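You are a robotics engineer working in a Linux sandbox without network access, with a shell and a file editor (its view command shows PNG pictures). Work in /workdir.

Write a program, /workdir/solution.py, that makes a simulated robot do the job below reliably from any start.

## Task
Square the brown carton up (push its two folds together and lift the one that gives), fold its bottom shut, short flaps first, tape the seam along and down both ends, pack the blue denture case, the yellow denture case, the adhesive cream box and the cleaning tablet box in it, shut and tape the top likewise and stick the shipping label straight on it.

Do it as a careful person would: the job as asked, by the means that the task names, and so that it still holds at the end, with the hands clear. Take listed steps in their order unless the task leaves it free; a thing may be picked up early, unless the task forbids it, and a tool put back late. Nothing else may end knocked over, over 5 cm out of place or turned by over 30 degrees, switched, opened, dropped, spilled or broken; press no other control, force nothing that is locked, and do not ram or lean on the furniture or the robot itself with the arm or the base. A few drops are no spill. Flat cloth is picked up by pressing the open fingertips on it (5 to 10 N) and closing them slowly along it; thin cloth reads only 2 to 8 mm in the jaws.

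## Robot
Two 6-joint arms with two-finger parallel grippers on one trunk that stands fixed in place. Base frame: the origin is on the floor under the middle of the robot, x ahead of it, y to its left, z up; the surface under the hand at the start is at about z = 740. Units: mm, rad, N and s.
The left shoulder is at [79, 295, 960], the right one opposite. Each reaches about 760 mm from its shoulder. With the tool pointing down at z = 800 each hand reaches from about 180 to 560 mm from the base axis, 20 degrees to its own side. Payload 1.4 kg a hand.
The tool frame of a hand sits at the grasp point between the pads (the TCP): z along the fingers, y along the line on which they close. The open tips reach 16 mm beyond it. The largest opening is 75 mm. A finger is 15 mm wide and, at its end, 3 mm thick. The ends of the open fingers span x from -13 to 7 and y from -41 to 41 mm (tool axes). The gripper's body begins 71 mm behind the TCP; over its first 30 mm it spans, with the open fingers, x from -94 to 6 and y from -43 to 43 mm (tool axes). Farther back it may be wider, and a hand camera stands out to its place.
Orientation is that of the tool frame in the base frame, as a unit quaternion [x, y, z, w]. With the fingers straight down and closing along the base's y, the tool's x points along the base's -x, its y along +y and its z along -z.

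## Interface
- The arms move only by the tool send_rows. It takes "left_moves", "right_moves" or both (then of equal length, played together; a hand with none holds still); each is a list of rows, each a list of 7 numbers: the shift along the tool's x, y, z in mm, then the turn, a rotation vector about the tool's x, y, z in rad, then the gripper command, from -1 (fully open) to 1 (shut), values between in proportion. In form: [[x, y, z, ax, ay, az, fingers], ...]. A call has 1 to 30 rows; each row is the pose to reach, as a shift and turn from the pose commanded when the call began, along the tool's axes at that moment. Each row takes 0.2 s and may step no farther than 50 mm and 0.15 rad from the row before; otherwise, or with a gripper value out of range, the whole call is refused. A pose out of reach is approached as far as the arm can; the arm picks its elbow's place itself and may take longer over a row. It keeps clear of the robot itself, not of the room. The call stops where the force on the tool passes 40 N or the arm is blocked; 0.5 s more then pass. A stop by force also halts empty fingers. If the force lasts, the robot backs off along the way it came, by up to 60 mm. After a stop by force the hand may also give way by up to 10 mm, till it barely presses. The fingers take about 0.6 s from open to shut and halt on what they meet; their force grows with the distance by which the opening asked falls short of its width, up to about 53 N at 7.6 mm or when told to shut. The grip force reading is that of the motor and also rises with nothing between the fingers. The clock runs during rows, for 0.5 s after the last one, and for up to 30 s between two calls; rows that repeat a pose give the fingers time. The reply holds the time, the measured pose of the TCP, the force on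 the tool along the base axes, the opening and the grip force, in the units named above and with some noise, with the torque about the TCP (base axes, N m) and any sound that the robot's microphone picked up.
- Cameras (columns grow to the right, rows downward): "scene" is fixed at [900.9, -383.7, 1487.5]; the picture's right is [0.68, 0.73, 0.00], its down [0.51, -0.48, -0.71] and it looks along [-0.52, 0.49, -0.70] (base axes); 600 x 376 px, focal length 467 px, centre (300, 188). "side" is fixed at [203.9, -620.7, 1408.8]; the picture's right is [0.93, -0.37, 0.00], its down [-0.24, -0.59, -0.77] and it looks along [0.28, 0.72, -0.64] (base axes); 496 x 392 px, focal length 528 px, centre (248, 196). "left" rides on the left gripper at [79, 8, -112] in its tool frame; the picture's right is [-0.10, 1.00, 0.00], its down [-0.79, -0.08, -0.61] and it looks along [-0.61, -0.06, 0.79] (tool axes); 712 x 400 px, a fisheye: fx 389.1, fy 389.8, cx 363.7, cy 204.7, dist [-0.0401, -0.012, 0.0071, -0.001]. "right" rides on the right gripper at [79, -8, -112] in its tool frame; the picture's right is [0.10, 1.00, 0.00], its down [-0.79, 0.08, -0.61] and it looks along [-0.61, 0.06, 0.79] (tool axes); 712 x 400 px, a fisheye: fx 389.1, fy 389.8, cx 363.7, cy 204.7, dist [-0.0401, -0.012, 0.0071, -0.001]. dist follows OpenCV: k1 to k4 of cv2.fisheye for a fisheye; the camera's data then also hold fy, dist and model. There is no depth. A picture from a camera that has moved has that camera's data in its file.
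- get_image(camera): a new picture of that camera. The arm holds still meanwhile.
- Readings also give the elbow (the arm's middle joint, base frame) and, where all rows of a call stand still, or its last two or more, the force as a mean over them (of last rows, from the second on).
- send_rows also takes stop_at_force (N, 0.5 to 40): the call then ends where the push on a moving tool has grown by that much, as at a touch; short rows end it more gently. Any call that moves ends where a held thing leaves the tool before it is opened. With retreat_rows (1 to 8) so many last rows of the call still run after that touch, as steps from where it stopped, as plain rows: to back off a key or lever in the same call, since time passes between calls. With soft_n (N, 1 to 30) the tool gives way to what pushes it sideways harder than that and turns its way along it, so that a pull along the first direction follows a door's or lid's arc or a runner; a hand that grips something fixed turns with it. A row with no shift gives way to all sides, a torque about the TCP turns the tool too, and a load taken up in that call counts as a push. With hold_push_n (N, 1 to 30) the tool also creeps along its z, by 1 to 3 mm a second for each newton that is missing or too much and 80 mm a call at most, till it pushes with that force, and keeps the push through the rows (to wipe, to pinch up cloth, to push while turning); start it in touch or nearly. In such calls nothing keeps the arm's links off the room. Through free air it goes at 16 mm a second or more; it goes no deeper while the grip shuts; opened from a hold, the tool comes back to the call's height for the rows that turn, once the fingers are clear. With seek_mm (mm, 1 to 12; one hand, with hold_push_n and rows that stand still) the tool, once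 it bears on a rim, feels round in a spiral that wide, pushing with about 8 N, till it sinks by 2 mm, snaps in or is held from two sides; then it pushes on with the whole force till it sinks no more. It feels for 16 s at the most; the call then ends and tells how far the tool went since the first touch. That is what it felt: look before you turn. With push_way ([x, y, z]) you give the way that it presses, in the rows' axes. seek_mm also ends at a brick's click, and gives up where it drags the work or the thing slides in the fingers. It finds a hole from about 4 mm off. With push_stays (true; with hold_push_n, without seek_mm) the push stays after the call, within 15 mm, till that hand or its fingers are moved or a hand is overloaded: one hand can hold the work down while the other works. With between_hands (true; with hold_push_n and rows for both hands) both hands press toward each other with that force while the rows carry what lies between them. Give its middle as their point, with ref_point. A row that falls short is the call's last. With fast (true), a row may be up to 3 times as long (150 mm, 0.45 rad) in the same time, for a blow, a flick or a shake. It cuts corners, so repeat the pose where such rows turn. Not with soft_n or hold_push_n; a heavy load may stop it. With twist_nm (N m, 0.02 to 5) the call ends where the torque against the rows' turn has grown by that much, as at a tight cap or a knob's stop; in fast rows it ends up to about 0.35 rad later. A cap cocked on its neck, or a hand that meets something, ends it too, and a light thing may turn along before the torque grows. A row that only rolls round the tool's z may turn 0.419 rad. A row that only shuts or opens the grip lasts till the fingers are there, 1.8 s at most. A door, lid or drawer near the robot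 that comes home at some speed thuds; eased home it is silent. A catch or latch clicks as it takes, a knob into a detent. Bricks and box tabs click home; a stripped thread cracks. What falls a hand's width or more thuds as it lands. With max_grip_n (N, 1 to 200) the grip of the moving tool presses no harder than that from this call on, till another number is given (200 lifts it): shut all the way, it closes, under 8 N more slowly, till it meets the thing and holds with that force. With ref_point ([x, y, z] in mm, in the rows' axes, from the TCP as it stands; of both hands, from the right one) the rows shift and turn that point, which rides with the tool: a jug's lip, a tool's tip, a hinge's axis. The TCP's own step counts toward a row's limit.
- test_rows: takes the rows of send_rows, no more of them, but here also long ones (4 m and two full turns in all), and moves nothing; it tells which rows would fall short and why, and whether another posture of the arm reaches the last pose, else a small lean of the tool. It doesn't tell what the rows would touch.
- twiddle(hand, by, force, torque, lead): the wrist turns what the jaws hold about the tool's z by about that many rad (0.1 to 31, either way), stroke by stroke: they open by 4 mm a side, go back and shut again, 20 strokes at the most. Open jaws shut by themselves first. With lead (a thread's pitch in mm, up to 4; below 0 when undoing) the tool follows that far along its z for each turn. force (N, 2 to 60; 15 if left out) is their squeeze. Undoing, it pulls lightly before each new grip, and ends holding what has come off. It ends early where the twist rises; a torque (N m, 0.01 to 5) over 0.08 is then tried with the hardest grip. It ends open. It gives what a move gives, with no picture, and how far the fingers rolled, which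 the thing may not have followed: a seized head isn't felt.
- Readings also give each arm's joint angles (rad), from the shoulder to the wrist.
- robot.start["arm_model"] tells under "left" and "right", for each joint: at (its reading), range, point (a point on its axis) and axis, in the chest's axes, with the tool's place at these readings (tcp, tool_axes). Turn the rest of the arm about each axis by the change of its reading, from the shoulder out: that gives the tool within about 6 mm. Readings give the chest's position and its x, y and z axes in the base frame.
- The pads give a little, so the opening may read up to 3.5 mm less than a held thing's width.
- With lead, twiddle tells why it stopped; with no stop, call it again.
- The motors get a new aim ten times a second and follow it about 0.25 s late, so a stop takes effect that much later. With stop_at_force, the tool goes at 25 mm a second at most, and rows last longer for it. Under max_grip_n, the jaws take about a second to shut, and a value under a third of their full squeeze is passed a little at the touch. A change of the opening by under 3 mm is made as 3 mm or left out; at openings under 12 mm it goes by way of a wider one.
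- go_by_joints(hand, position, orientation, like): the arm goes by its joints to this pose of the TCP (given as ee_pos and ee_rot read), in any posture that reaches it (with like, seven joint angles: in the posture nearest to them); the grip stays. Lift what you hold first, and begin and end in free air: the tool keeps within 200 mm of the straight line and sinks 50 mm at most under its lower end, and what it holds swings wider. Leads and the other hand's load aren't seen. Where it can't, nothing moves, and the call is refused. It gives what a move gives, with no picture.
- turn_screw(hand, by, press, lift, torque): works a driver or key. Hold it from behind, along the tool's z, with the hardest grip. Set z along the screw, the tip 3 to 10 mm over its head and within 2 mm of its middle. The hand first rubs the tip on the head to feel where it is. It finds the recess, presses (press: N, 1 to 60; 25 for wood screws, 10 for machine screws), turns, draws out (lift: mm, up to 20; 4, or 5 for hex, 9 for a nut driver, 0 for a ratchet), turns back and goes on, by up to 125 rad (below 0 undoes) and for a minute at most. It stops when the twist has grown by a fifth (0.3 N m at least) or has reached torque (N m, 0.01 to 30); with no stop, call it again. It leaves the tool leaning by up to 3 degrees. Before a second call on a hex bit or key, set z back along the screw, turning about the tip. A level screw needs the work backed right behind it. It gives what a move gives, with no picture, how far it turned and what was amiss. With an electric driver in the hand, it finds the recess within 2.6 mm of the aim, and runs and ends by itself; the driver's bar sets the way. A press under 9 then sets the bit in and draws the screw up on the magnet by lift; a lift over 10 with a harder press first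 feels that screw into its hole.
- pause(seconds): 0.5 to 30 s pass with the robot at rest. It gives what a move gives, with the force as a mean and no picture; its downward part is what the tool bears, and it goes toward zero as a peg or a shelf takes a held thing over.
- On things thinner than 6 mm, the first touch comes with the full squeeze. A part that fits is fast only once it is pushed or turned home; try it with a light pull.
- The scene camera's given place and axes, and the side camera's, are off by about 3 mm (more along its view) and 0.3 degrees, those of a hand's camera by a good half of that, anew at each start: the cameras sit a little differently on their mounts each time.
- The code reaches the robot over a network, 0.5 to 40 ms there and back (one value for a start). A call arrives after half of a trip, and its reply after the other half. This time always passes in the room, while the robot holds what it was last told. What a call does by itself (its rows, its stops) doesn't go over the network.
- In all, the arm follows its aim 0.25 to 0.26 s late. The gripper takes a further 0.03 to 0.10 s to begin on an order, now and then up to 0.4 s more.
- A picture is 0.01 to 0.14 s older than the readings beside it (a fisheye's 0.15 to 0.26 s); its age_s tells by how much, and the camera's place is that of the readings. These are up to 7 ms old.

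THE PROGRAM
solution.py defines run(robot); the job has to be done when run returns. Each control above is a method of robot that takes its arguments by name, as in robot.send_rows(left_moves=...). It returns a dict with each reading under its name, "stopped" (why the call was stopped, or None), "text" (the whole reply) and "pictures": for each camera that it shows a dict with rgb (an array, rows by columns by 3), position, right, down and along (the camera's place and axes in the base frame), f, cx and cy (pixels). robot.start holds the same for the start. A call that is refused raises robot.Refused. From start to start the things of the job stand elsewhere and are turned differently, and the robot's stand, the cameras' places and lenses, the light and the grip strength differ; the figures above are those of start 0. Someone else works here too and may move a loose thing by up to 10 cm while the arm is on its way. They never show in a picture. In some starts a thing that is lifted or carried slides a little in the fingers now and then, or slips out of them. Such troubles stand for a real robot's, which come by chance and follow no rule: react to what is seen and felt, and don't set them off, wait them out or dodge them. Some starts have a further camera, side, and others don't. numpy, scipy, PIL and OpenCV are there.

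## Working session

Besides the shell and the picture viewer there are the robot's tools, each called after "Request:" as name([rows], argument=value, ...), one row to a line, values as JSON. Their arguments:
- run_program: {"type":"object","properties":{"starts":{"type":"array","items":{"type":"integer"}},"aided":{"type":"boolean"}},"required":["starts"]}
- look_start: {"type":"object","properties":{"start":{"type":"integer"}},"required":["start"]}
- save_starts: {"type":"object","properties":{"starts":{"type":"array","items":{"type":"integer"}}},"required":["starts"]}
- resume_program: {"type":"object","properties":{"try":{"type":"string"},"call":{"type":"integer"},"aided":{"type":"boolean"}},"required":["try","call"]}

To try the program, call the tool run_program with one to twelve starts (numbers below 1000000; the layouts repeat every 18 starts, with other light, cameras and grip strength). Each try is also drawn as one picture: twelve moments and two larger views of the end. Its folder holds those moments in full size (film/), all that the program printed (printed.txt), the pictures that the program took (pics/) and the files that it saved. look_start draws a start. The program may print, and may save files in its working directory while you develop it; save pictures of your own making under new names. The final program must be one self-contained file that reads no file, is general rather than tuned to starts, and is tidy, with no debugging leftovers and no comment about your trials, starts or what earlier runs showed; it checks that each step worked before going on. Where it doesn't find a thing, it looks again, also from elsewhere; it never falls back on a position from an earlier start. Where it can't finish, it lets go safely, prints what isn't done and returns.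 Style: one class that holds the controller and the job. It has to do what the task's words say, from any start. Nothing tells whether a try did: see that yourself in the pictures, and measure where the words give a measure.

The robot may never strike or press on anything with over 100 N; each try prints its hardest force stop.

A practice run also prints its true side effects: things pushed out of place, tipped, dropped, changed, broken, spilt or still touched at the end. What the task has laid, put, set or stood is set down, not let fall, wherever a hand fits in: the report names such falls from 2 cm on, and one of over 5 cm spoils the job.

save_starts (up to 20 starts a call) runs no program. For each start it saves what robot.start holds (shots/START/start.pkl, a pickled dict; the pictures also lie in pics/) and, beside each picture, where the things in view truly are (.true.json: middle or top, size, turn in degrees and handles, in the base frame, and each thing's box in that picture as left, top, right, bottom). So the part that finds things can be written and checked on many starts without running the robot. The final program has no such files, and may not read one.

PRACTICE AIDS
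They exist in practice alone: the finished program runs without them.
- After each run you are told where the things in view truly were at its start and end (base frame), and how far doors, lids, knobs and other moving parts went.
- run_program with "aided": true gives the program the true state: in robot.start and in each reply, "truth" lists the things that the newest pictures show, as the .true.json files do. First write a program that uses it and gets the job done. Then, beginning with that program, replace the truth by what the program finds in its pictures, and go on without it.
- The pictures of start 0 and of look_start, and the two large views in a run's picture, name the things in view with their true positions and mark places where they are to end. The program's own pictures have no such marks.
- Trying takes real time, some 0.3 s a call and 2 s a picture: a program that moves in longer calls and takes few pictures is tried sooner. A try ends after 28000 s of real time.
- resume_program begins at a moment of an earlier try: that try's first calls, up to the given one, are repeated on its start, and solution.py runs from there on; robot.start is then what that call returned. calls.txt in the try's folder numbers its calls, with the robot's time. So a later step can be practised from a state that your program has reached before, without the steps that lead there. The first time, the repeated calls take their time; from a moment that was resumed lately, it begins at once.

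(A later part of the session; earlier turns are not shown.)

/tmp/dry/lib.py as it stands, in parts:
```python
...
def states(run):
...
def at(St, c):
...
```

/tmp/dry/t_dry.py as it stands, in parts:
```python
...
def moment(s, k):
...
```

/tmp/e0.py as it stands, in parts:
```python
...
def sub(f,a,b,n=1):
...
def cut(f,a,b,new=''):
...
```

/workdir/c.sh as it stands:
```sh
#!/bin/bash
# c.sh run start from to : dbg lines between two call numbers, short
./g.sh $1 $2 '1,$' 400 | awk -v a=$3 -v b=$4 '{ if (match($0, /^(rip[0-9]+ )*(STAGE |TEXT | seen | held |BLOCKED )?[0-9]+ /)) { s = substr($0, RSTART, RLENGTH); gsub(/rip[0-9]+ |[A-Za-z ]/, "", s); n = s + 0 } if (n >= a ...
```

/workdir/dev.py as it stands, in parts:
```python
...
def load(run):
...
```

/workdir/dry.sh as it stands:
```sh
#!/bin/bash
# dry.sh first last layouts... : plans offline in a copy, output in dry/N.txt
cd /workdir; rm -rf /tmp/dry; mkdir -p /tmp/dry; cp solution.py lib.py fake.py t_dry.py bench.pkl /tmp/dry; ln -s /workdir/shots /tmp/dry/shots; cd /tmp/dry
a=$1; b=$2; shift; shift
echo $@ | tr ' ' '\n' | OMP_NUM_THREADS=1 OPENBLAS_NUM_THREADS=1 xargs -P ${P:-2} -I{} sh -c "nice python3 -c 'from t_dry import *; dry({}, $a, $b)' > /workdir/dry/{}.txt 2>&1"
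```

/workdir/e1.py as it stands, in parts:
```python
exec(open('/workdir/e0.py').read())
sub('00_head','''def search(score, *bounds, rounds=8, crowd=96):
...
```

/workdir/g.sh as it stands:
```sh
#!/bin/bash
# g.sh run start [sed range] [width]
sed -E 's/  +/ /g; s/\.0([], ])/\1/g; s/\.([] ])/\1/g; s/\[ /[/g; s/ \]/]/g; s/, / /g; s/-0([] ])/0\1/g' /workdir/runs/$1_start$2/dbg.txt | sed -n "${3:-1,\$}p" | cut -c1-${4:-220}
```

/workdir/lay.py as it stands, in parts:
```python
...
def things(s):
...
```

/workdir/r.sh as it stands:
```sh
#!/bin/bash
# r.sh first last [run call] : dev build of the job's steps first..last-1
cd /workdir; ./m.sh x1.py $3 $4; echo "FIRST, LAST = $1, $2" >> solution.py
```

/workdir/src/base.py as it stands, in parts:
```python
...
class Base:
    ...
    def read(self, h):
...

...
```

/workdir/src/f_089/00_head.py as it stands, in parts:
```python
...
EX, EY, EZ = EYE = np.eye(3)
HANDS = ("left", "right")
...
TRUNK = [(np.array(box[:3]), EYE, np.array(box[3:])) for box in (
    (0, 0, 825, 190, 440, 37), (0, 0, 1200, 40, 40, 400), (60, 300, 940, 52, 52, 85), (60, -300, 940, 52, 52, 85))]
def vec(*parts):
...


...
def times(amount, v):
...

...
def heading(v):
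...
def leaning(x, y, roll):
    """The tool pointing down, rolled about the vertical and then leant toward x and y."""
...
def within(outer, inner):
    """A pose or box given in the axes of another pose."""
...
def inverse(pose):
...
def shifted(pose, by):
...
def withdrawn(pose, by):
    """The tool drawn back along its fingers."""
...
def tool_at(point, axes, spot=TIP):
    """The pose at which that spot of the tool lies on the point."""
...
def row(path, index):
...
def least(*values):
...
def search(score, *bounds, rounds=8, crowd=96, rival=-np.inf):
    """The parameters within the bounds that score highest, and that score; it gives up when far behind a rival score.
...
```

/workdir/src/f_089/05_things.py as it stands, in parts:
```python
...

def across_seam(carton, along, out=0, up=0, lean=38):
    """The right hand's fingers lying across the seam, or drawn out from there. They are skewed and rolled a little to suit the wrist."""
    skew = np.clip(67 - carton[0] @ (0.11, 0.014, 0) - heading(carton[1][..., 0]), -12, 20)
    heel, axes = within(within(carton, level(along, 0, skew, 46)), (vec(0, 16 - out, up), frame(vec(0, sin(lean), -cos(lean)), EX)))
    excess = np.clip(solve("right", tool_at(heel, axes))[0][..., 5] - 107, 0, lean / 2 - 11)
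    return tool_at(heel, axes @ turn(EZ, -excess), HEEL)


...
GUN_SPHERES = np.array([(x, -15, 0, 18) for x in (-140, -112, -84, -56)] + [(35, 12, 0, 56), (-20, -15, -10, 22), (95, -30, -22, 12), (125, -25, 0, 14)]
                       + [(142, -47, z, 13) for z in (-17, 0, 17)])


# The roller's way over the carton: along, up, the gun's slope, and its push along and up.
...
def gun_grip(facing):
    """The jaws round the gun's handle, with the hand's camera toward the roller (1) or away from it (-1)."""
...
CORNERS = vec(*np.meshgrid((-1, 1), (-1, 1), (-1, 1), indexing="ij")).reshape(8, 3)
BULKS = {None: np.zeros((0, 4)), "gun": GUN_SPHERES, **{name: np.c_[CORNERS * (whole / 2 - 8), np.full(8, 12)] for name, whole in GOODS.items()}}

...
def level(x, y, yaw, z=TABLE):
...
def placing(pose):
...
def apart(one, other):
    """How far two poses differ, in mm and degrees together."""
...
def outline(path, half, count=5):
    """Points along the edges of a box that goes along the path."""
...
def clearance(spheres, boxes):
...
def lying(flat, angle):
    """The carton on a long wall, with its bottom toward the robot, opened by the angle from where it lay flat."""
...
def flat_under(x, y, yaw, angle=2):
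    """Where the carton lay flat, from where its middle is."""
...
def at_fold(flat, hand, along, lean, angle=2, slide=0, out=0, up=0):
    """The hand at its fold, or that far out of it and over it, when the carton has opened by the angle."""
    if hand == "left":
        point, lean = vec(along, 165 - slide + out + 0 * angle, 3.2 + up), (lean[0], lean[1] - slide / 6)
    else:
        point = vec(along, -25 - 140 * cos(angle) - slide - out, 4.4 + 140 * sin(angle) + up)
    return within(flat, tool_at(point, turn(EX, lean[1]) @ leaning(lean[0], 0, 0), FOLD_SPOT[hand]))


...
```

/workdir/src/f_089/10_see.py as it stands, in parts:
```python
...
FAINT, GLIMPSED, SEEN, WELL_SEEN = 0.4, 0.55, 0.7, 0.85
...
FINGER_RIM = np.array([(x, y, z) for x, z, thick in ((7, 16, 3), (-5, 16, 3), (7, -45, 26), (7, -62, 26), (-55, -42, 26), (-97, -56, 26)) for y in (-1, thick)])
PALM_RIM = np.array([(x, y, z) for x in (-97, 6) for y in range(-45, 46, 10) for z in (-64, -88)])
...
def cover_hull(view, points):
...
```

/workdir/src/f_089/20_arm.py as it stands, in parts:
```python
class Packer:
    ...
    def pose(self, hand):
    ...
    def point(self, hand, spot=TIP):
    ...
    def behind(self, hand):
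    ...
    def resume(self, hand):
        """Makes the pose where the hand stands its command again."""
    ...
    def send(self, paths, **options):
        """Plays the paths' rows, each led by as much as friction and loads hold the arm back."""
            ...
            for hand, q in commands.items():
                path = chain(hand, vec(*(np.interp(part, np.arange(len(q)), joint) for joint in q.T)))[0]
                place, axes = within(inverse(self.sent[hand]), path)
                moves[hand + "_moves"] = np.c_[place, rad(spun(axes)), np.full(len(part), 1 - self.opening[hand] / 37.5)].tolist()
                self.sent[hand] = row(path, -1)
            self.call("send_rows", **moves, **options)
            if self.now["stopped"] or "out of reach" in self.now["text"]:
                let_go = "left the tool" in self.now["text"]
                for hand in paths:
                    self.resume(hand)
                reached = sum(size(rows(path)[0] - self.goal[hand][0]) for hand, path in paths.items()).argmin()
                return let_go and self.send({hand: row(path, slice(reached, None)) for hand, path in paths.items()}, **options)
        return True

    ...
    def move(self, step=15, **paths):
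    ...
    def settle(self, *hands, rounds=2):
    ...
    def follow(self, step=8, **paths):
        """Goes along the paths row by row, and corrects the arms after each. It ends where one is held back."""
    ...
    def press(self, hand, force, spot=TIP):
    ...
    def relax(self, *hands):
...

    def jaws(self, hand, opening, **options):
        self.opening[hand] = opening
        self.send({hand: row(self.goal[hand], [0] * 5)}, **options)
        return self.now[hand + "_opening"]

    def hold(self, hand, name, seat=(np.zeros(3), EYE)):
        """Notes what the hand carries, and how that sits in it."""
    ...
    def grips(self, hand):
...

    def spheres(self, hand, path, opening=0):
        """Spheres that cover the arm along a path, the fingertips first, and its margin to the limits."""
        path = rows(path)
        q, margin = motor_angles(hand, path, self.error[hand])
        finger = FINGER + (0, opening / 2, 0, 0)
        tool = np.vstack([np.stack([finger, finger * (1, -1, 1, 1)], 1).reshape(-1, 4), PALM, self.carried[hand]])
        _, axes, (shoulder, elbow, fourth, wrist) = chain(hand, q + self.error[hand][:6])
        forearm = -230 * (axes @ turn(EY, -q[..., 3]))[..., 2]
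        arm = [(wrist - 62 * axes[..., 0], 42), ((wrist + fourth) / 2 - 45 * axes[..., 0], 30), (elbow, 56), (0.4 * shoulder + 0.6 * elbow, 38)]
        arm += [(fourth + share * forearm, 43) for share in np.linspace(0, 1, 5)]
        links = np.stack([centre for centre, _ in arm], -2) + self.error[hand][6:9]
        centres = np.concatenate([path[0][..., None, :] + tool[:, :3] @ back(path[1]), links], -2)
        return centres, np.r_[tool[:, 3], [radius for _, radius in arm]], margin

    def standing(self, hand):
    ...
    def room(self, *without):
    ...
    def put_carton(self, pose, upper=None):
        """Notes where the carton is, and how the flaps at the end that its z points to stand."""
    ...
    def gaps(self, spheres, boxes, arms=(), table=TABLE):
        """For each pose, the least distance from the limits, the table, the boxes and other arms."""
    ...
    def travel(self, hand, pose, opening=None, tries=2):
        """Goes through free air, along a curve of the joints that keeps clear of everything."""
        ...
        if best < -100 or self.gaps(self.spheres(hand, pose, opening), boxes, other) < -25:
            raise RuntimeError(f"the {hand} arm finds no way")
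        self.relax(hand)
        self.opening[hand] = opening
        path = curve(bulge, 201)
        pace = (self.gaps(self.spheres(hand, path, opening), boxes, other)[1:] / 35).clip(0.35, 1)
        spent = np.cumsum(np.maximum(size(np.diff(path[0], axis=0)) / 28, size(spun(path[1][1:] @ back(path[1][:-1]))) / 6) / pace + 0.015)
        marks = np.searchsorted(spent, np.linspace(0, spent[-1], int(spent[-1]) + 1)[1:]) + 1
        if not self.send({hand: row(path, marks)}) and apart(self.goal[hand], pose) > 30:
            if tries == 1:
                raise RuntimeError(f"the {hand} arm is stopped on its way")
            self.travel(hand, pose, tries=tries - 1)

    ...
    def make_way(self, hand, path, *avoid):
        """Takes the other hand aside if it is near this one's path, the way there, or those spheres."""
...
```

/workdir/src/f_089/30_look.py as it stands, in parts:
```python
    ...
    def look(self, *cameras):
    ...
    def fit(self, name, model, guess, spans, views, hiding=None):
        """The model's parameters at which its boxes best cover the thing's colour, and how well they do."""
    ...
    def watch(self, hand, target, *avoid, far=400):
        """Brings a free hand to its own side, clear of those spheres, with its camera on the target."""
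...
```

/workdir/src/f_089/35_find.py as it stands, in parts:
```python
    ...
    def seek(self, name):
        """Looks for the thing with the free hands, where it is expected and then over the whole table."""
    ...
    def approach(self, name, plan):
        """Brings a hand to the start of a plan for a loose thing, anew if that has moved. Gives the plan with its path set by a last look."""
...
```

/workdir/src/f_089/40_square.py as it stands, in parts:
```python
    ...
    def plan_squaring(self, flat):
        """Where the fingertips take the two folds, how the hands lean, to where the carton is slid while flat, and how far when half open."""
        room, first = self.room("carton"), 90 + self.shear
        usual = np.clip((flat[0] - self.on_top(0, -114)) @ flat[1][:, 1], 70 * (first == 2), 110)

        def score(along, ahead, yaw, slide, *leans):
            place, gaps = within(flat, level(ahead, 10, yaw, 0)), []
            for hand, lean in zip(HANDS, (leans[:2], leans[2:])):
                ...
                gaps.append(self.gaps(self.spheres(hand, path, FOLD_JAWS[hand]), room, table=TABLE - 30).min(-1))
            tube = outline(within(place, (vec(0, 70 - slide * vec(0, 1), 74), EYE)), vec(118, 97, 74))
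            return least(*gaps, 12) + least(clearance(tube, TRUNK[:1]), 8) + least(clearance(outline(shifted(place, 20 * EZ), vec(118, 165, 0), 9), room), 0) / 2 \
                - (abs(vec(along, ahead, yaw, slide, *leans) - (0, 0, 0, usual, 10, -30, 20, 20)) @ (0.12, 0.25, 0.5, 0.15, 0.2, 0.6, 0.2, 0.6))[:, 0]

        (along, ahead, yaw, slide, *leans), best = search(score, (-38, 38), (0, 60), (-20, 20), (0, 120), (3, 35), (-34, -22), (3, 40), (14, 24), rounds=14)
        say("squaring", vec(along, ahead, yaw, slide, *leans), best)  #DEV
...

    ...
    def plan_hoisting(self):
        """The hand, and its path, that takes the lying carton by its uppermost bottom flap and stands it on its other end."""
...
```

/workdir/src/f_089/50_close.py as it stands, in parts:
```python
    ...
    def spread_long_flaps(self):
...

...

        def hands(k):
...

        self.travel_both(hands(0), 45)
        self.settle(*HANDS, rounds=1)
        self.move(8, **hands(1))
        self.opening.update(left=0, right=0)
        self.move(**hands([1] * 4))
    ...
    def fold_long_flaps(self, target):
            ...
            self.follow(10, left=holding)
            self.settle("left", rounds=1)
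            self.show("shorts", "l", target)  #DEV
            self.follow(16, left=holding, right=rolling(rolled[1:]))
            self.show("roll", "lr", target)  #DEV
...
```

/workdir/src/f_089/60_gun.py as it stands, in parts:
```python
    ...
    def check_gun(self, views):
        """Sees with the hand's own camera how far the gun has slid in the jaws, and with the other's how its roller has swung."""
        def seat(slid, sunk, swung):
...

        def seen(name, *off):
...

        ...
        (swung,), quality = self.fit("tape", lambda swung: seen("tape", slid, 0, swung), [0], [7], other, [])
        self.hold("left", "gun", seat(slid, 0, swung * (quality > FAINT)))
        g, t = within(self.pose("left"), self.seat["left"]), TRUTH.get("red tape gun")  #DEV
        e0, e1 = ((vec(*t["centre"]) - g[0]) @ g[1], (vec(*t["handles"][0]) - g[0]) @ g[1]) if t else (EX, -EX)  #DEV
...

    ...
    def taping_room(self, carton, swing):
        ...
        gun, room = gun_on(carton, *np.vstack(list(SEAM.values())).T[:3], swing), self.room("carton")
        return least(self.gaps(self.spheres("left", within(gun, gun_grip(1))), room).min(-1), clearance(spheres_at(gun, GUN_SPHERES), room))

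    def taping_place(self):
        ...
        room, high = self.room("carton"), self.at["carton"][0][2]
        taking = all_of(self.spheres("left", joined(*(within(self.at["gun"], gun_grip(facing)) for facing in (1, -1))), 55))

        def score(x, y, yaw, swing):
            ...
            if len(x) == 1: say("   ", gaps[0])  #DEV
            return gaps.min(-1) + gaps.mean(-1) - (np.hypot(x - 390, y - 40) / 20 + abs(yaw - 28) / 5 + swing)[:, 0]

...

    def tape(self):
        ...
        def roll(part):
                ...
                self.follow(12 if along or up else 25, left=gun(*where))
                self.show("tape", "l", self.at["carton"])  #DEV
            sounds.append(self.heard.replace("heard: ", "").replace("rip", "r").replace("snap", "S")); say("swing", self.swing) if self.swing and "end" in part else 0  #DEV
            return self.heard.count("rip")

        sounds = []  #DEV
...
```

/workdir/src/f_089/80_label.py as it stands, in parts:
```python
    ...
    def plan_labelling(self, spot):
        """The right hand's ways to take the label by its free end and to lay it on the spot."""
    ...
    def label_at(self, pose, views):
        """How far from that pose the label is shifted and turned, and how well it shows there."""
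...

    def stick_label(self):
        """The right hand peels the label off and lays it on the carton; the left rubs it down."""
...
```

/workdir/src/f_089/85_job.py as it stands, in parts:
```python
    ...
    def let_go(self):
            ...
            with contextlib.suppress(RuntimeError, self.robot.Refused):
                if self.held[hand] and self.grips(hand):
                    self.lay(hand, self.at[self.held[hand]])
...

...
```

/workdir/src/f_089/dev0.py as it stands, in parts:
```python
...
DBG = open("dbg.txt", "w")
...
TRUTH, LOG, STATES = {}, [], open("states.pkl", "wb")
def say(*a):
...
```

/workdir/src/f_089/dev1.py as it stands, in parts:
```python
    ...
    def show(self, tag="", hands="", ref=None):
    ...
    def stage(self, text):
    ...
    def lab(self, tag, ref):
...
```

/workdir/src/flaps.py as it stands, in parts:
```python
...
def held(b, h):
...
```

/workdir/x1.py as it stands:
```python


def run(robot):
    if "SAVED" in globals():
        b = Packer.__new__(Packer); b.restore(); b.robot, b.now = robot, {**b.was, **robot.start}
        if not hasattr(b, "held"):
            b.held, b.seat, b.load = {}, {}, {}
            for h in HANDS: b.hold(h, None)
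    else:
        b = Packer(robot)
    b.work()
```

```bash
cd /workdir
./r.sh 0 11; grep -E "squaring|hoist" dry/{12,15,6,2,7,0,5}.txt; cat > t_x.py <<'E'
from t_dry import *
import io
s=int(sys.argv[1])
b=moment(s,1); flat = flat_under(*b.at['carton'][0][:2], heading(-b.at['carton'][1][:, 2])); print(placing(flat))
for ahead,yaw,slide in eval(sys.argv[2]):
    place=within(within(flat, level(ahead,10,yaw,0)),(-slide*EY,EYE)); b.shear=0; b.put_carton(lying(place,90))
    S.DBG=io.StringIO(); b.plan_hoisting(); L=S.DBG.getvalue().strip().split('\n')
    print(ahead,yaw,slide,b.at['carton'][0].round(), 'clear %d'%clearance(outline(within(place, (vec(0, 70, 74), EYE)), vec(118, 97, 74)), b.room('carton')), sorted(L,key=lambda l:-float((l.split() or [0])[-1]))[:2],flush=True)
E
(python3 t_x.py 12 "[(15,-12,110),(15,-12,160),(15,-12,200),(15,-25,110),(15,-25,160)]" & python3 t_x.py 12 "[(35,-12,110),(35,-25,110),(15,-30,60),(0,0,200),(0,-25,200)]"; wait)
```

```text
dry/12.txt:squaring [ 16.4   7.5 -10.8 119.4   4.  -29.2  40.   20.4] -18.1
dry/15.txt:squaring [ 30.8  25.   -0.6 108.2   9.8 -22.1  20.   20.2] -6.2
dry/15.txt:hoist left 1 [ 51.6 -25.9   0.2  95.7  -0.2] -11.0
dry/15.txt:hoist right -1 [52.  22.9 -0.  85.  -0.2] -12.3
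dry/6.txt:squaring [ -0.1   0.   -0.   98.3  10.  -24.   20.1  20. ] 16.2
dry/6.txt:hoist left -1 [ 52.  -39.9  12.9  85.7  -3.6] -12.3
dry/6.txt:hoist left 1 [ 47.4  -9.6  -0.3  85.  -30.5] -7.9
dry/6.txt:hoist right -1 [ 37.5  54.    0.2 101.   -0.2] -6.6
dry/2.txt:squaring [ -0.4   0.   -0.2  75.9  10.9 -30.    5.7  19.9] 16.7
dry/2.txt:hoist left -1 [ 52.  -37.1   2.4  92.5   4.4] -12.2
dry/2.txt:hoist left 1 [ 52.  -29.9   0.1  87.5  -4.7] -7.0
dry/2.txt:hoist right -1 [52.  27.7 -0.  93.2  0.5] -5.5
dry/7.txt:squaring [ -2.8   0.    0.  110.1  16.6 -22.2  19.9  19.9] 13.6
dry/7.txt:hoist left 1 [ 21.2 -48.7  -0.8  99.4 -16.8] 16.7
dry/7.txt:hoist right -1 [ 28.6  55.    4.1  85.  -40. ] 0.9
dry/7.txt:hoist right 1 [ 28.2  38.  -11.4  85.2 -40. ] -6.9
dry/0.txt:squaring [-11.1   0.   -0.1 107.2  10.7 -22.6  19.5  20. ] 13.9
dry/0.txt:hoist left -1 [ 40.3 -35.3  14.   86.2 -12. ] -4.6
dry/0.txt:hoist left 1 [ 40.5 -38.2  -1.2  85.  -22.9] 4.1
dry/0.txt:hoist right -1 [ 21.5  47.9   0.1  85.1 -15.2] 13.3
dry/5.txt:squaring [-27.6   0.    0.1 109.8  12.3 -24.9  20.3  19.9] 13.0
dry/5.txt:hoist left 1 [ 35.  -25.2   0.2  85.7   1.2] 10.0
dry/5.txt:hoist right -1 [34.3 51.2  0.4 90.9  0.2] 9.0
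[324.5 321.3  31.5]
15 -12 110 [345. 300. 814.] clear 11 ['']
[324.5 321.3  31.5]
35 -12 110 [362. 310. 814.] clear 13 ['hoist left 1 [ 52.  -11.5 -35.1  86.1  -4.3] -15.9', 'hoist left -1 [ 52.  -42.5  -1.   90.4 -11.6] -19.5']
15 -12 160 [362. 253. 814.] clear 28 ['hoist left 1 [ 18.2   0.9 -15.6  85.1  10.9] -12.0']
35 -25 110 [354. 308. 814.] clear 0 ['']
15 -12 200 [375. 215. 814.] clear -4 ['hoist left 1 [ 23.3  -7.5 -21.   85.4  -1.8] -4.4']
15 -30 60 [332. 348. 814.] clear 14 ['']
15 -25 110 [337. 298. 814.] clear 18 ['']
0 0 200 [387. 219. 814.] clear 0 ['hoist left 1 [21.7 -8.1  0.5 86.7  0.1] -0.4']
15 -25 160 [342. 248. 814.] clear 14 ['hoist right -1 [30.3 55.  -6.8 85.3 -7.5] -19.0']
0 -25 200 [334. 201. 814.] clear 5 ['']
```

```bash
cd /workdir && grep -h "held" runs/089_start*/dbg.txt | grep -v TEXT | cut -c1-150 | head -30; python3 dg.py 089 80 83 86 89 78 | cut -c1-900
```

```text
  held 351 1.1 q59 0.6 q93 true x -0.2 roller 1.4
  held 903 2.4 q58 0.0 q95 true x -0.3 roller 1.7
  held 350 0.4 q55 0.1 q95 true x -1.3 roller 3.1
  held 789 -0.7 q56 0.2 q95 true x 1.2 roller 2.9
  held 819 1.3 q56 0.0 q95 true x 0.0 roller 2.9
  held 352 1.3 q57 -0.2 q95 true x 0.1 roller -0.1
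  held 779 1.0 q58 0.3 q93 true x 1.5 roller 1.7
  held 811 0.2 q58 0.0 q70 true x -0.4 roller 1.2
  held 352 -0.4 q60 -0.2 q93 true x -0.4 roller 5.9
  held 966 2.4 q58 -0.3 q94 true x -1.9 roller 4.1
  held 352 5.3 q54 0.0 q0 true x -1.8 roller -65.8
  held 372 1.2 q53 0.0 q0 true x -6.5 roller -65.2
  held 395 -2.6 q57 0.0 q12 true x -6.1 roller -70.2
  held 501 0.0 q56 0.2 q95 true x 0.5 roller 3.5
  held 957 1.1 q54 0.5 q95 true x 0.9 roller 6.1
  held 353 -4.3 q60 0.2 q95 true x -0.6 roller 2.0
  held 934 1.3 q56 0.1 q95 true x -0.3 roller 3.6
  held 350 0.4 q58 0.0 q91 true x 0.5 roller -0.6
  held 380 -0.2 q59 0.0 q94 true x 0.4 roller 0.7
  held 837 0.1 q56 0.1 q95 true x 0.4 roller 0.5
  held 351 -0.8 q59 0.1 q90 true x 1.0 roller -3.6
  held 771 0.8 q59 1.0 q90 true x 1.7 roller -4.3
  held 385 -0.5 q59 0.6 q72 true x 2.6 roller 4.3
  held 856 1.0 q60 0.7 q86 true x 1.6 roller 2.2
== 78 (L6): Sq91 {MOVED 139 brown carton [ -1. -12. 0.] -1 [277, 239]} G146 Up168 |L191 sh191 mv191 sp210 lo252 ho308 g330 t344 <2/3/8/2/1S> Tu442 Tu472 sp501 T516 B546 Y577 C606 |L635 sh635 mv635 lo679 ho735 g757 t771 {791 left hand out of reach, approached as far as the arm can: row 1 (row 1} {BLOCKED 792 0.0} {803 left hand out of reach, approached as far as the arm can: row 10 (row } <1/2/2S/3/8/2/1S> La901 rg985 END1014
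== 80 (L8): Sq90 {MOVED 137 brown carton [ 0. -14. 0.] -1 [285, 236]} G144 Up166 |L189 sh189 mv189 sp208 lo252 ho307 g330 t343 {345 the right forearm leant on something, up to 19 N} {346 the right forearm leant on something, up to 23 N stopped in row 3 (lef} {347 the right forearm leant on something, up to 7 N} {353 the right forearm leant on something, up to 4 N} {BLOCKED 353 25.8} {354 the right forearm leant on something, up to 4 N} {BLOCKED 354 43.1} {355 the right forearm leant on something, up to 7 N} {BLOCKED 355 62.1} {356 the right forearm leant on something, up to 8 N} {BLOCKED 356 68.3} {357 the right forearm leant on something, up to 7 N} {BLOCKED 357 75.2} {358 the right forearm leant on something, up to 9 N} {BLOCKED 358 93.9} {359 the right forearm leant on something, up to 11 N} {BLOCKED 359 111.5} {360 the right forearm leant on something, up to 14 N} {BLOCKED 360 130.6}
   !!408 TROUBLE the tape doesn't stick
   ho431 {BLOCKED 433 101.5} {BLOCKED 434 108.9} {BLOCKED 435 107.1} {BLOCKED 436 104.7} 
   !!444 TROUBLE the long flaps don't shut
   {449 right hand out of reach, approached as far as the arm can: row 6 (row } ho458 g480 t493 <2/3/8/2/0S> Tu591 Tu620 sp648 T663 Y693 B722 C753 |L781 sh781 mv781 lo826 |L882 lo882 ho914 g936 t949 <2/2/8/2/2SS> La1047 rg1130 END1159
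== 83 (L11): Sq92 G147 Up169 |L192 sh192 mv192 sp212 lo254 ho309 g331 t345 <2/3/8/2/0S> Tu443 Tu472 sp501 Y516 mv516 {544 stopped in row 14 (left hand): the held thing left the tool; the comma} Y567 B597 B629 T659 mv659 {MISSED 75.0} T700 T732 C762 |L790 sh790 mv790 lo835 ho891 g913 t926 <2/2/8/2/2SSS> La1023 rg1106 END1135
== 86 (L14): Sq91 G146 Up168 |L191 sh191 mv191 sp210 lo254 ho309 {BLOCKED 320 26.0} g328 t342 <1/3/1/3/8/2/1S> Tu469 Tu498 sp526 B541 Y572 T602 T635 C665 |L693 sh693 mv693 lo737 ho793 g815 t829 <2/3/8/2/1S> La927 rg1011 END1040
== 89 (L17): Sq91 {BLOCKED 122 11.0 36.5} {BLOCKED 123 15.6 30.8} Sq135 {BLOCKED 161 8.5 26.0} G180 Up202 |L225 sh225 mv225 sp243 lo287 ho342 g364 t377 <2/2/8/2/0S> Tu474 Tu503 {MOVED 526 red tape gun [-10. 8. 0.] 0 [193, 448]} sp532 Y547 T577 B606 mv606 B655 C685 |L713 sh713 mv713 lo757 ho812 g834 t848 <2/2/8/2/1SS> La945 rg1028 END1057
```

```bash
cd /workdir && grep -h "gun rest" runs/089_start*/dbg.txt; ./c.sh 089 78 128 168 200; sed -n 128,146p runs/089_start78/calls.txt | cut -c1-100; sed -n 70,100p lib.py
```

```text
STAGE 146 235s gun rest [-101.7  253.2  -53.4] 26
STAGE 145 222s gun rest [-25.7 263.3 -44.4] 28
STAGE 146 226s gun rest [-50.8 276.3 -23.1] 32
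STAGE 147 230s gun rest [-100.2  241.5  -61.6] 24
STAGE 144 222s gun rest [-86.9 276.7 -23.7] 32
STAGE 147 229s gun rest [-77.1 264.7 -42.7] 28
STAGE 146 235s gun rest [ 14.  262.1 -37.6] 28
STAGE 146 227s gun rest [-74.3 252.8 -53.8] 26
STAGE 146 224s gun rest [-92.5 266.9 -39.6] 29
STAGE 180 282s gun rest [-96.4 249.9 -56.2] 25
129 slid lw=60 [318 170 818] -93 t3 |l [27 64 12] e [-1 0 1] 0 F [0 -5 0] |r [22 -202 123] e [0 -3 1] 1 F [0 4 -3]
134 upright lw=111 [318 163 821] -93 t4 |l [27 59 13] e [-2 -5 2] 2 F [0 -3 0] |r [22 -91 141] e [1 13 2] 3 F [0 0 -3]
138 over lw=135 [318 168 813] -91 t0 |r [21 -30 106] e [-1 -5 9] 1 F [1 3 -8]
MOVED 139 brown carton [-1 -12 0] -1 [277 239]
 seen 146 carton q93 [359 158 814] -92 err [1 1 0] [0 0 0] shear 2 -1 flaps [0 0 0 0] [0 0 0 0]
STAGE 146 226s gun rest [-50.8 276.3 -23.1] 32
 seen 149 gun q93 [3.3 1.5 -0.1]
154 at gun lw=92 [-74 -342 116] t0 |l [-62 -14 -18] e [-2 3 5] 1 F [1 0 -2]
STAGE 168 253s the carton doesn't stand on its end
hoist left -1 [51.6 -45.8 22.7 88 1.1] -17.7
hoist left 1 [51 -16.4 0.2 85 -19.4] -6.0
hoist right -1 [36.4 55 0.1 109.5 -10.7] -6.7
128 190.0 s send_rows
129 190.9 s send_rows
130 191.7 s send_rows
131 192.4 s send_rows
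132 193.2 s send_rows
133 193.9 s send_rows
134 194.7 s send_rows
135 195.4 s send_rows
136 199.0 s send_rows
137 201.7 s send_rows
138 214.2 s pause
139 218.8 s send_rows
140 220.8 s send_rows
141 225.9 s send_rows
142 226.9 s pause
143 226.9 s get_image
144 227.0 s get_image
145 227.1 s get_image
146 227.1 s get_image
        cv2.line(im, px(vec(k, -400)).tolist(), px(vec(k, 700)).tolist(), (225, 225, 225)); cv2.line(im, px(vec(0, k)).tolist(), px(vec(900, k)).tolist(), (225, 225, 225) if k else (150, 150, 150))
    col = {'blue': (0, 0, 255), 'yell': (220, 180, 0), 'clea': (160, 0, 200), 'adhe': (0, 160, 0), 'gun': (255, 0, 0), 'cart': (150, 90, 30)}
    for n, box in ([(n, x) for n, xs in boxes.items() for x in xs] if isinstance(boxes, dict) else [('', b) for b in boxes]):
        cv2.polylines(im, [cv2.convexHull(px(within(box[:2], (CORNERS * box[2], EYE))[0]))], True, col.get(n[:4], (90, 90, 90)), 1)
    for c, r in spheres:
        for p, k in zip(c.reshape(-1, 3), np.resize(r, c.size // 3)): cv2.circle(im, px(p).tolist(), int(k / mm), (0, 150, 150))
    cv2.putText(im, str(text), (5, 22), 0, 0.7, (0, 0, 0), 2); im[:, -1] = 0; im[-1] = 0
    return im
def at(St, c):
    s = St[c]; b = Packer.__new__(Packer); vars(b).update(s); b.now = s['was']; return b
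def peeked(run, c, St):
    import glob
    calls=[int(l.split()[0]) for l in open('runs/%s/calls.txt'%run) if 'get_image' in l]
    p=sorted(glob.glob('runs/%s/pics/*.png'%run),key=lambda p:int(p.split('/')[-1].split('_')[0]))[calls.index(c)-len(calls)]
    cam=p.split('_')[-1][:-4]; b=at(St,c); b.keep=lambda v:0; b.now['pictures']={cam:{**json.load(open(p[:-4]+'.json')),'rgb':cv2.imread(p)[...,::-1].copy()}}
    return b,b.view(cam)
```

```bash
cd /workdir && cat e0.py && cat > e.py <<'E'
exec(open('/workdir/e0.py').read())
# 1 holder skew
cut('05_things', 'def across_seam(', '    heel, axes = within', '''def holder_skew(carton):
    """How far the right hand, holding the seam shut, turns from square across it to suit its wrist."""
    (x, y, z), yaw = np.moveaxis(carton[0], -1, 0), heading(carton[1][..., 0])
    return np.clip(np.clip(yaw, 4 + y / 11, 151 - 0.16 * x - 0.07 * z - ((y - 70) / 42) ** 2) - yaw, -10, 20)


def across_seam(carton, along, out=0, up=0, lean=38):
    """The right hand's fingers lying across the seam, or drawn out from there. They roll a little where the wrist is at its limit."""
''')
sub('05_things', 'level(along, 0, skew, 46)', 'level(along, 0, holder_skew(carton), 46)')
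sub('60_gun', 'abs(yaw - 28) / 5 + swing)', 'abs(yaw - 28) / 5 + abs(holder_skew(place)) / 1.5 + swing)')
# 2 droop
sub('05_things', '''                       + [(142, -47, z, 13) for z in (-17, 0, 17)])

''', '''                       + [(142, -47, z, 13) for z in (-17, 0, 17)])
DROOPED_ROLLER = np.array([(120, -25, -60, 14), (132, -47, -75, 13)])
''')
sub('05_things', '''BULKS = {None: np.zeros((0, 4)), "gun": GUN_SPHERES, **{''', '''BULKS = {None: np.zeros((0, 4)), "gun": np.vstack([GUN_SPHERES, DROOPED_ROLLER]),
         **{''')
sub('20_arm', '''    def spheres(self, hand, path, opening=0):
        """Spheres that cover the arm along a path, the fingertips first, and its margin to the limits."""''', '''    def spheres(self, hand, path, opening=0, laden=True):
        """Spheres that cover the arm and its load along a path, the fingertips first, and its margin to the limits."""''')
sub('20_arm', 'PALM, self.carried[hand]])', 'PALM] + [self.carried[hand]] * laden)')
sub('60_gun', 'within(gun, gun_grip(1))), room).min(-1), clearance', 'within(gun, gun_grip(1)), laden=False), room).min(-1), clearance')
sub('60_gun', '''for facing in (1, -1))), 55))''', '''for facing in (1, -1))), 55, False))''')
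sub('60_gun', '''        self.hold("left", "gun", seat(slid, 0, swung * (quality > FAINT)))
''', '''        say("  drooped", self.fit("tape", lambda swung: seen("tape", slid, 0, swung), [20], [12], other, [])) if quality < GLIMPSED else 0  #DEV
        if quality < GLIMPSED < self.fit("tape", lambda swung: seen("tape", slid, 0, swung), [20], [12], other, [])[1]:
            raise RuntimeError("the tape gun has drooped in the jaws")
        self.hold("left", "gun", seat(slid, 0, swung * (quality > FAINT)))
''')
# 3 stops
sub('20_arm', '''                for hand in paths:
                    self.resume(hand)''', '''                for hand in HANDS if self.now["stopped"] else paths:
                    self.resume(hand)''')
sub('20_arm', '''        if not self.send({hand: row(path, marks)}) and apart(self.goal[hand], pose) > 30:
''', '''        self.send({hand: row(path, marks)})
        self.give_way(hand, 45)
        if apart(self.goal[hand], pose) > 30:
''')
sub('20_arm', '''    def jaws(self, hand, opening, **options):''', '''    def give_way(self, hand, most):
        """Takes the command back to the hand, if something holds that back by more than the most."""
        if self.behind(hand) > most:
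            say("GIVEWAY", self.calls, self.behind(hand))  #DEV
            self.move(**{hand: self.pose(hand)})

    def jaws(self, hand, opening, **options):''')
sub('85_job', '''                if self.held[hand] and self.grips(hand):''', '''                self.give_way(hand, 25)
                if self.held[hand] and self.grips(hand):''')
sub('60_gun', '''                self.show("tape", "l", self.at["carton"])  #DEV
''', '''                self.show("tape", "l", self.at["carton"])  #DEV
                if self.behind("left") > 40:
                    raise RuntimeError("the tape gun is held back")
''')
sub('60_gun', '''            self.settle("left", rounds=1)
            views = self.look()
            self.check_gun''', '''            self.settle(*HANDS, rounds=1)
            views = self.look()
            self.check_gun''')
# 5 squaring
cut('40_square', '            tube = outline(within(place, (vec(0, 70 - slide', '                - (abs(vec(along', '''            tube = within(place, (vec(0, 70 - slide * vec(0, 1), 74), EYE))
            upright, slid = (outline(row(tube, [k]), vec(118, 97, 74)) for k in (0, 1))
            hoisting = tube[0][:, 1, 0] - 118 * tube[1][:, 0, 0, 0] - 268
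            return least(*gaps, 12) + least(clearance(upright, TRUNK[:1]), clearance(slid, room) - 10, 8) + least(hoisting, 0) * 0.6 \\
                + least(clearance(outline(shifted(place, 20 * EZ), vec(118, 165, 0), 9), room), 0) / 2 \\
''')
sub('40_square', '(-20, 20), (0, 120), (3, 35)', '(-20, 20), (0, 200), (3, 35)')
E
python3 e.py; grep -n "cut\|def sub" e0.py | head -3; sed -n 1,25p f/40_square.py
```

```text
import sys; sys.path.insert(0,'/workdir')
import re
def sub(f,a,b,n=1):
    p='/workdir/f/'+f+'.py'; s=open(p).read(); assert s.count(a)>=1,(f,a); assert n!=1 or s.count(a)==1,(f,a,s.count(a)); open(p,'w').write(s.replace(a,b))
def cut(f,a,b,new=''):
    p='/workdir/f/'+f+'.py'; s=open(p).read(); i=s.index(a); j=s.index(b,i) if b else len(s); open(p,'w').write(s[:i]+new+s[j:]); return s[i:j]
3:def sub(f,a,b,n=1):
5:def cut(f,a,b,new=''):

    # Squaring

    def plan_squaring(self, flat):
        """Where the fingertips take the two folds, how the hands lean, to where the carton is slid while flat, and how far when half open."""
        room, first = self.room("carton"), 90 + self.shear
        usual = np.clip((flat[0] - self.on_top(0, -114)) @ flat[1][:, 1], 70 * (first == 2), 110)

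        def score(along, ahead, yaw, slide, *leans):
            place, gaps = within(flat, level(ahead, 10, yaw, 0)), []
            for hand, lean in zip(HANDS, (leans[:2], leans[2:])):
                path = joined(at_fold(flat, hand, along, lean, first, out=12), at_fold(place, hand, along, lean, vec(first, 60, 138), slide * vec(0, 1, 1)))
                gaps.append(self.gaps(self.spheres(hand, path, FOLD_JAWS[hand]), room, table=TABLE - 30).min(-1))
            tube = within(place, (vec(0, 70 - slide * vec(0, 1), 74), EYE))
            upright, slid = (outline(row(tube, [k]), vec(118, 97, 74)) for k in (0, 1))
            hoisting = tube[0][:, 1, 0] - 118 * tube[1][:, 0, 0, 0] - 268
            return least(*gaps, 12) + least(clearance(upright, TRUNK[:1]), clearance(slid, room) - 10, 8) + least(hoisting, 0) * 0.6 \
                + least(clearance(outline(shifted(place, 20 * EZ), vec(118, 165, 0), 9), room), 0) / 2 \
                - (abs(vec(along, ahead, yaw, slide, *leans) - (0, 0, 0, usual, 10, -30, 20, 20)) @ (0.12, 0.25, 0.5, 0.15, 0.2, 0.6, 0.2, 0.6))[:, 0]

        (along, ahead, yaw, slide, *leans), best = search(score, (-38, 38), (0, 60), (-20, 20), (0, 200), (3, 35), (-34, -22), (3, 40), (14, 24), rounds=14)
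        say("squaring", vec(along, ahead, yaw, slide, *leans), best)  #DEV
        return along, within(flat, level(ahead, 10, yaw, 0)), slide, dict(zip(HANDS, (leans[:2], leans[2:])))

    def square(self, higher):
```

```bash
cd /workdir && cat > e.py <<'E'
exec(open('/workdir/e0.py').read())
sub('05_things', 'lean[1] - slide / 6)', 'lean[1] - least(slide / 6, 20))')
cut('80_label', '    def stick_label(self):', None, '''    def lay_label(self, spot):
        """The right hand peels the label off and lays it on the spot, and lets go once the left has pressed its far end on."""
        _, path, laying = self.approach("label", lambda: self.plan_labelling(spot))
        self.move(right=row(path, 1))
        self.settle("right")
        for _ in range(3):
            self.follow(12, right=row(path, [2, 3]))
            if self.jaws("right", 0) < 1.2:
                break
            self.jaws("right", 24)
            path = shifted(path, -7 * self.at["label"][1][:, 0])
            self.move(right=row(path, 2))
        self.lab("gripped", self.at["label"])  #DEV
        self.move(6, right=row(path, [4, 5]))
        self.lab("peeled", self.at["label"])  #DEV
        self.make_way("right", laying)
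        self.travel("right", row(laying, 0))
        self.settle("right")
        if self.label_at(self.at["label"], self.look("left", *self.offset))[1] > SEEN:
            raise RuntimeError("the label stays on its feeder")
        self.follow(15, right=row(laying, [1, 2, 3]))
        self.lab("laid", spot)  #DEV
        self.load["label"], self.things["label"] = within(inverse(self.at["carton"]), spot), self.things["label"][:1]
        self.dab(spot, 48, 24)
        self.jaws("right", 10)
        self.move(5, right=row(laying, 4))
        self.lab("let go", spot)  #DEV
        self.move(right=withdrawn(self.goal["right"], 60))
        self.watch("right", spot[0], self.spheres("left", shifted(self.goal["left"], times(vec(0, -75), spot[1][:, 0]))))

    def dab(self, spot, *places):
        """The left fingertips press the label on, to both sides of those places along it."""
        room, still = self.room("carton"), [self.standing("right")]
        points = vec(np.repeat(places, 2), np.resize((19, -19, -19, 19), 2 * len(places)), 0)

        def touching(*lean):
            return within(spot, tool_at(points, leaning(*lean)))

        def score(*lean):
            return least(self.gaps(self.spheres("left", touching(*lean)), room, still).min(-1), 25) - np.hypot(*lean[:2])[:, 0] / 3

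        lean, best = search(score, (-22, 22), (-28, 28), (-180, 180), crowd=32)
        say("rub", lean, best)  #DEV
        path = touching(*lean)
        self.travel("left", shifted(row(path, 0), 25 * EZ), 0)
        for k in range(len(points)):
            self.follow(25, left=shifted(row(path, k), 15 * EZ))
            self.move(5, left=shifted(row(path, k), -EZ))
            self.press("left", -6 * EZ)
            self.settle("left", rounds=1)
            self.show("dab", "l", spot)  #DEV
            self.relax("left")
            self.move(left=shifted(row(path, k), 15 * EZ))

    def stick_label(self):
        self.stage("label")  #DEV
        spot = within(self.at["carton"], (vec(0, 0, 50), EYE))
        if "label" in self.load:
            self.dab(spot, 48, 24)
        else:
            self.lay_label(spot)
        self.dab(spot, 0, -26, -49)
        views = self.seek("carton")
        (*_, askew), quality = self.label_at(within(self.at["carton"], self.load["label"]), views)
        self.lab("done", spot)  #DEV
        if quality < GLIMPSED or abs(askew) > 6:
            raise RuntimeError("the label isn't straight on the carton")
''')
E
python3 e.py; ./r.sh 0 11; cat > t_x.py <<'E'
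from t_dry import *
run='089_start80'; St=states(run); V=views(run)
for c in (352,372,395,501):
    b=at(St,c-1); vs=[v for v in V if c-5<=v['call']<=c]; print([ (v['call'],v['camera']) for v in vs])
    for v in vs:
        if v['camera'] in HANDS:
            v2={**v,'clear':np.ones_like(v['clear'])}; finger = FINGER_RIM + (0, b.now[v['camera'] + "_opening"] / 2, 0)
            for rim in finger, finger * (1, -1, 1), PALM_RIM: cover_hull(v2, b.point(v['camera'], rim))
            v['clear nearby']=v2['clear']
    S.TRUTH.update(vs[0]['T'])
    try: b.check_gun(vs)
    except RuntimeError as e: print(e)
E
python3 t_x.py; nohup ./dry.sh 1 11 12 7 15 6 2 8 > /dev/null 2>&1 &
```

```text
[(349, 'left'), (350, 'right'), (351, 'scene'), (352, 'side')]
  drooped (array([20.]), 0.0)
  held 351 5.3 q54 0.0 q0 true x -1.8 roller -65.8
[(369, 'left'), (370, 'right'), (371, 'scene'), (372, 'side')]
  drooped (array([20.]), 0.0)
  held 371 1.2 q53 0.0 q0 true x -6.5 roller -65.2
[(392, 'left'), (393, 'right'), (394, 'scene'), (395, 'side')]
  drooped (array([20.]), np.float64(0.3026315789473684))
  held 394 -2.6 q57 0.0 q12 true x -6.1 roller -70.2
[(498, 'left'), (499, 'right'), (500, 'scene'), (501, 'side')]
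  held 500 0.0 q56 0.2 q95 true x 0.5 roller 3.5
```

```bash
cd /workdir && python3 t_pic.py 3 0.7 089_start80:349 089_start80:350 089_start80:352 089_start80:498 089_start80:499 089_start80:501
```

```text
(no output)
```

View /workdir/v/a.png

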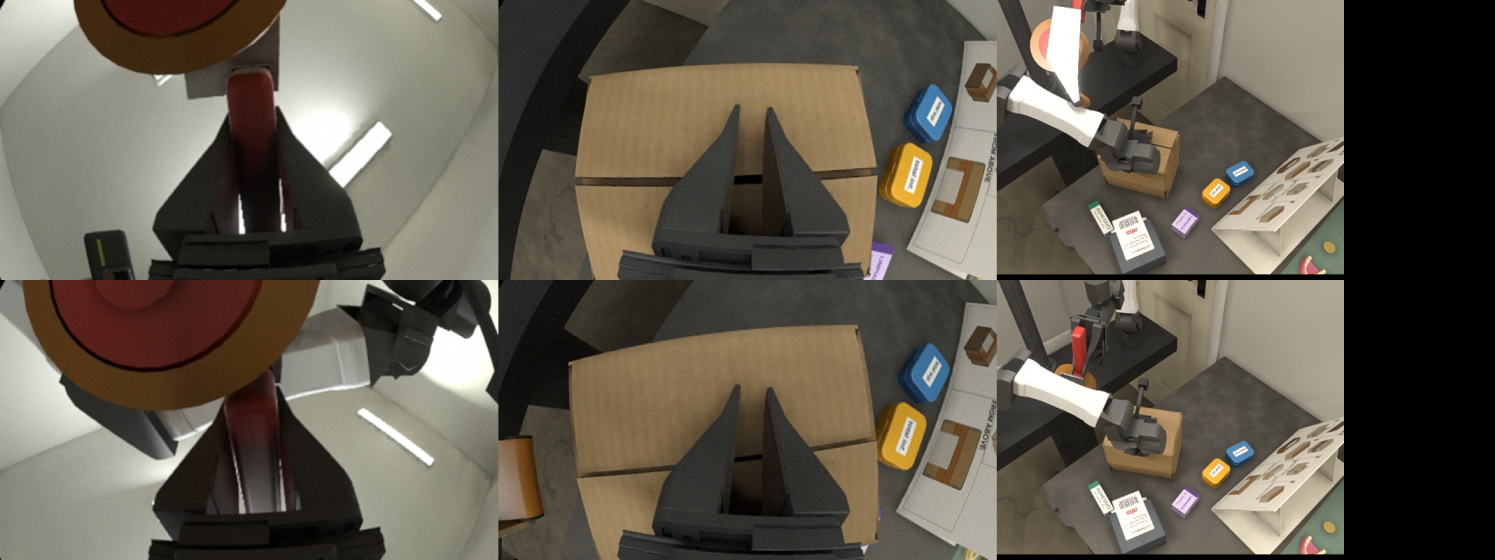

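```bash
cd /workdir && cat > e.py <<'E'
exec(open('/workdir/e0.py').read())
sub('60_gun', '[20], [12]', '[-19], [12]', 2)
E
python3 e.py; ./r.sh 0 11; ./c.sh 089 89 88 182 210
```

```text
 seen 91 label q94 [6.9 -6.2 -0.6]
 seen 91 gun q96 [3.9 0.7 0.4]
 seen 91 blue d q97 [5 -0.8 0.9]
 seen 91 yellow q96 [3.4 -1.7 0.6]
 seen 91 cleani q86 [3.7 -2.7 -1.9]
 seen 91 adhesi q99 [3.2 -4.8 -0.5]
 seen 91 carton q100 [416 -19 746] -104 err [3 -1 0] [0 0 0] shear -88 +0 flaps [0 0 0 0] [0 0 0 0]
STAGE 91 146s the carton doesn't come square
squaring [-30.4 0 -0.1 90.4 12.2 -23.1 18.9 19.6] 10.8
 seen 98 carton q94 [416 -19 746] -104 err [4 -1 0] [0 0 0] shear -88 +0 flaps [0 0 0 0] [0 0 0 0]
own [1.7 0.9] [8.6 14.4]
raised 2.3 1.9 [0.3 -1 2.3] [2.4 1.6 1.9]
113 2 8 N gap 323.5 lw=2 [395 68 816] -104 t1 |l [-28 160 6] e [1 4 0] 1 F [0 -8 -2] |r [-28 -163 9] e [-3 -4 -2] 1 F [0 15 -5]
114 2 10 N gap 322.8 lw=2 [396 78 816] -105 t1 |l [-29 169 5] e [1 4 0] 1 F [0 -10 -3] |r [-31 -154 10] e [-1 11 -1] 3 F [0 13 -3]
115 14 10 N gap 324.5 lw=2 [394 86 824] -107 t4 |l [-29 170 5] e [1 5 -1] 1 F [0 -10 -3] |r [-42 -152 37] e [-11 9 -3] 3 F [0 12 1]
116 18 15 N gap 317.9 lw=20 [396 78 816] -105 t1 |l [-29 169 5] e [2 4 0] 1 F [0 -14 -3] |r [-34 -145 53] e [-3 13 3] 3 F [1 18 -3]
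117 25 15 N gap 310.7 lw=32 [398 78 816] -104 t1 |l [-29 170 5] e [2 5 0] 1 F [0 -14 -3] |r [-28 -132 78] e [3 20 12] 5 F [0 18 -5]
118 32 11 N gap 299.6 lw=46 [400 77 816] -103 t1 |l [-29 171 5] e [2 6 0] 1 F [0 -12 -3] |r [-20 -112 104] e [11 32 24] 8 F [0 14 -5]
119 40 8 N gap 285.8 lw=59 [400 76 816] -102 t2 |l [-28 172 6] e [2 7 0] 1 F [0 -9 -3] |r [-20 -88 124] e [11 44 28] 10 F [-1 7 -3]
120 50 6 N gap 272.8 lw=69 [395 77 817] -105 t2 |l [-29 171 5] e [2 6 0] 1 F [0 -7 -3] |r [-32 -69 135] e [-2 46 22] 11 F [0 2 0]
121 60 3 N gap 268.7 lw=72 [394 78 817] -107 t1 |l [-30 171 5] e [1 6 -1] 1 F [0 -4 -3] |r [-36 -62 139] e [-6 33 12] 7 F [0 2 0]
BLOCKED 122 11 36.5
122 slid lw=70 [392 81 817] -105 t2 |l [-28 179 7] e [-4 6 -8] 1 F [0 -1 0] |r [-35 -64 137] e [-5 35 15] 7 F [0 1 0]
BLOCKED 123 15.6 30.8
123 upright lw=68 [391 67 819] -106 t2 |l [-24 163 8] e [0 14 -8] 2 F [0 -2 0] |r [-34 -82 138] e [-3 30 12] 7 F [0 2 -1]
127 over lw=25 [385 56 813] -106 t0 |r [-43 -10 83] e [-13 1 -15] 3 F [0 0 0]
 seen 135 carton q93 [407 -17 774] -106 err [2 -1 1] [0 0 0] shear -64.2 +1 flaps [0 0 0 0] [0 0 0 0]
STAGE 135 220s the carton doesn't come square
squaring [-24.4 0.2 0 81.5 13.5 -24 19.9 20] 12.6
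 seen 142 carton q94 [407 -17 774] -107 err [1 -1 1] [0 0 1] shear -64.2 +1 flaps [0 0 0 0] [0 0 0 0]
own [1.6 6.7] [-1.4 14.6]
raised 2.1 [1.8 -0.5 2.1]
157 27 2 N gap 319.3 lw=23 [387 64 814] -107 t0 |l [-24 161 5] e [2 -1 0] 0 F [0 -2 -1] |r [-32 -153 61] e [-3 -7 -2] 2 F [0 7 -4]
158 40 8 N gap 305.4 lw=41 [391 67 814] -106 t0 |l [-23 166 5] e [1 1 0] 1 F [0 -8 -1] |r [-24 -126 96] e [1 6 7] 1 F [0 12 -6]
159 50 6 N gap 287.1 lw=58 [392 66 814] -105 t0 |l [-23 166 5] e [1 1 0] 1 F [0 -6 -1] |r [-22 -95 123] e [3 20 16] 4 F [1 8 -6]
160 60 3 N gap 271.9 lw=69 [392 66 814] -105 t0 |l [-24 167 5] e [1 2 0] 1 F [0 -4 -2] |r [-21 -71 136] e [3 24 15] 6 F [0 3 -3]
BLOCKED 161 8.5 26.0
161 slid lw=65 [389 71 816] -105 t1 |l [-21 175 8] e [-4 2 -8] 2 F [0 0 2] |r [-25 -75 133] e [-1 24 13] 5 F [0 2 -2]
168 upright lw=115 [361 -33 822] -104 t5 |l [-22 79 16] e [-5 -8 2] 2 F [0 -2 1] |r [-24 -70 138] e [0 12 0] 2 F [-1 1 -6]
172 over lw=135 [370 -15 813] -104 t0 |r [-24 -6 106] e [1 -3 10] 0 F [1 4 -12]
 seen 180 carton q92 [404 -32 814] -103 err [3 -1 0] [0 0 0] shear 2.1 +0 flaps [0 0 0 0] [0 0 0 0]
STAGE 180 282s gun rest [-96.4 249.9 -56.2] 25
```

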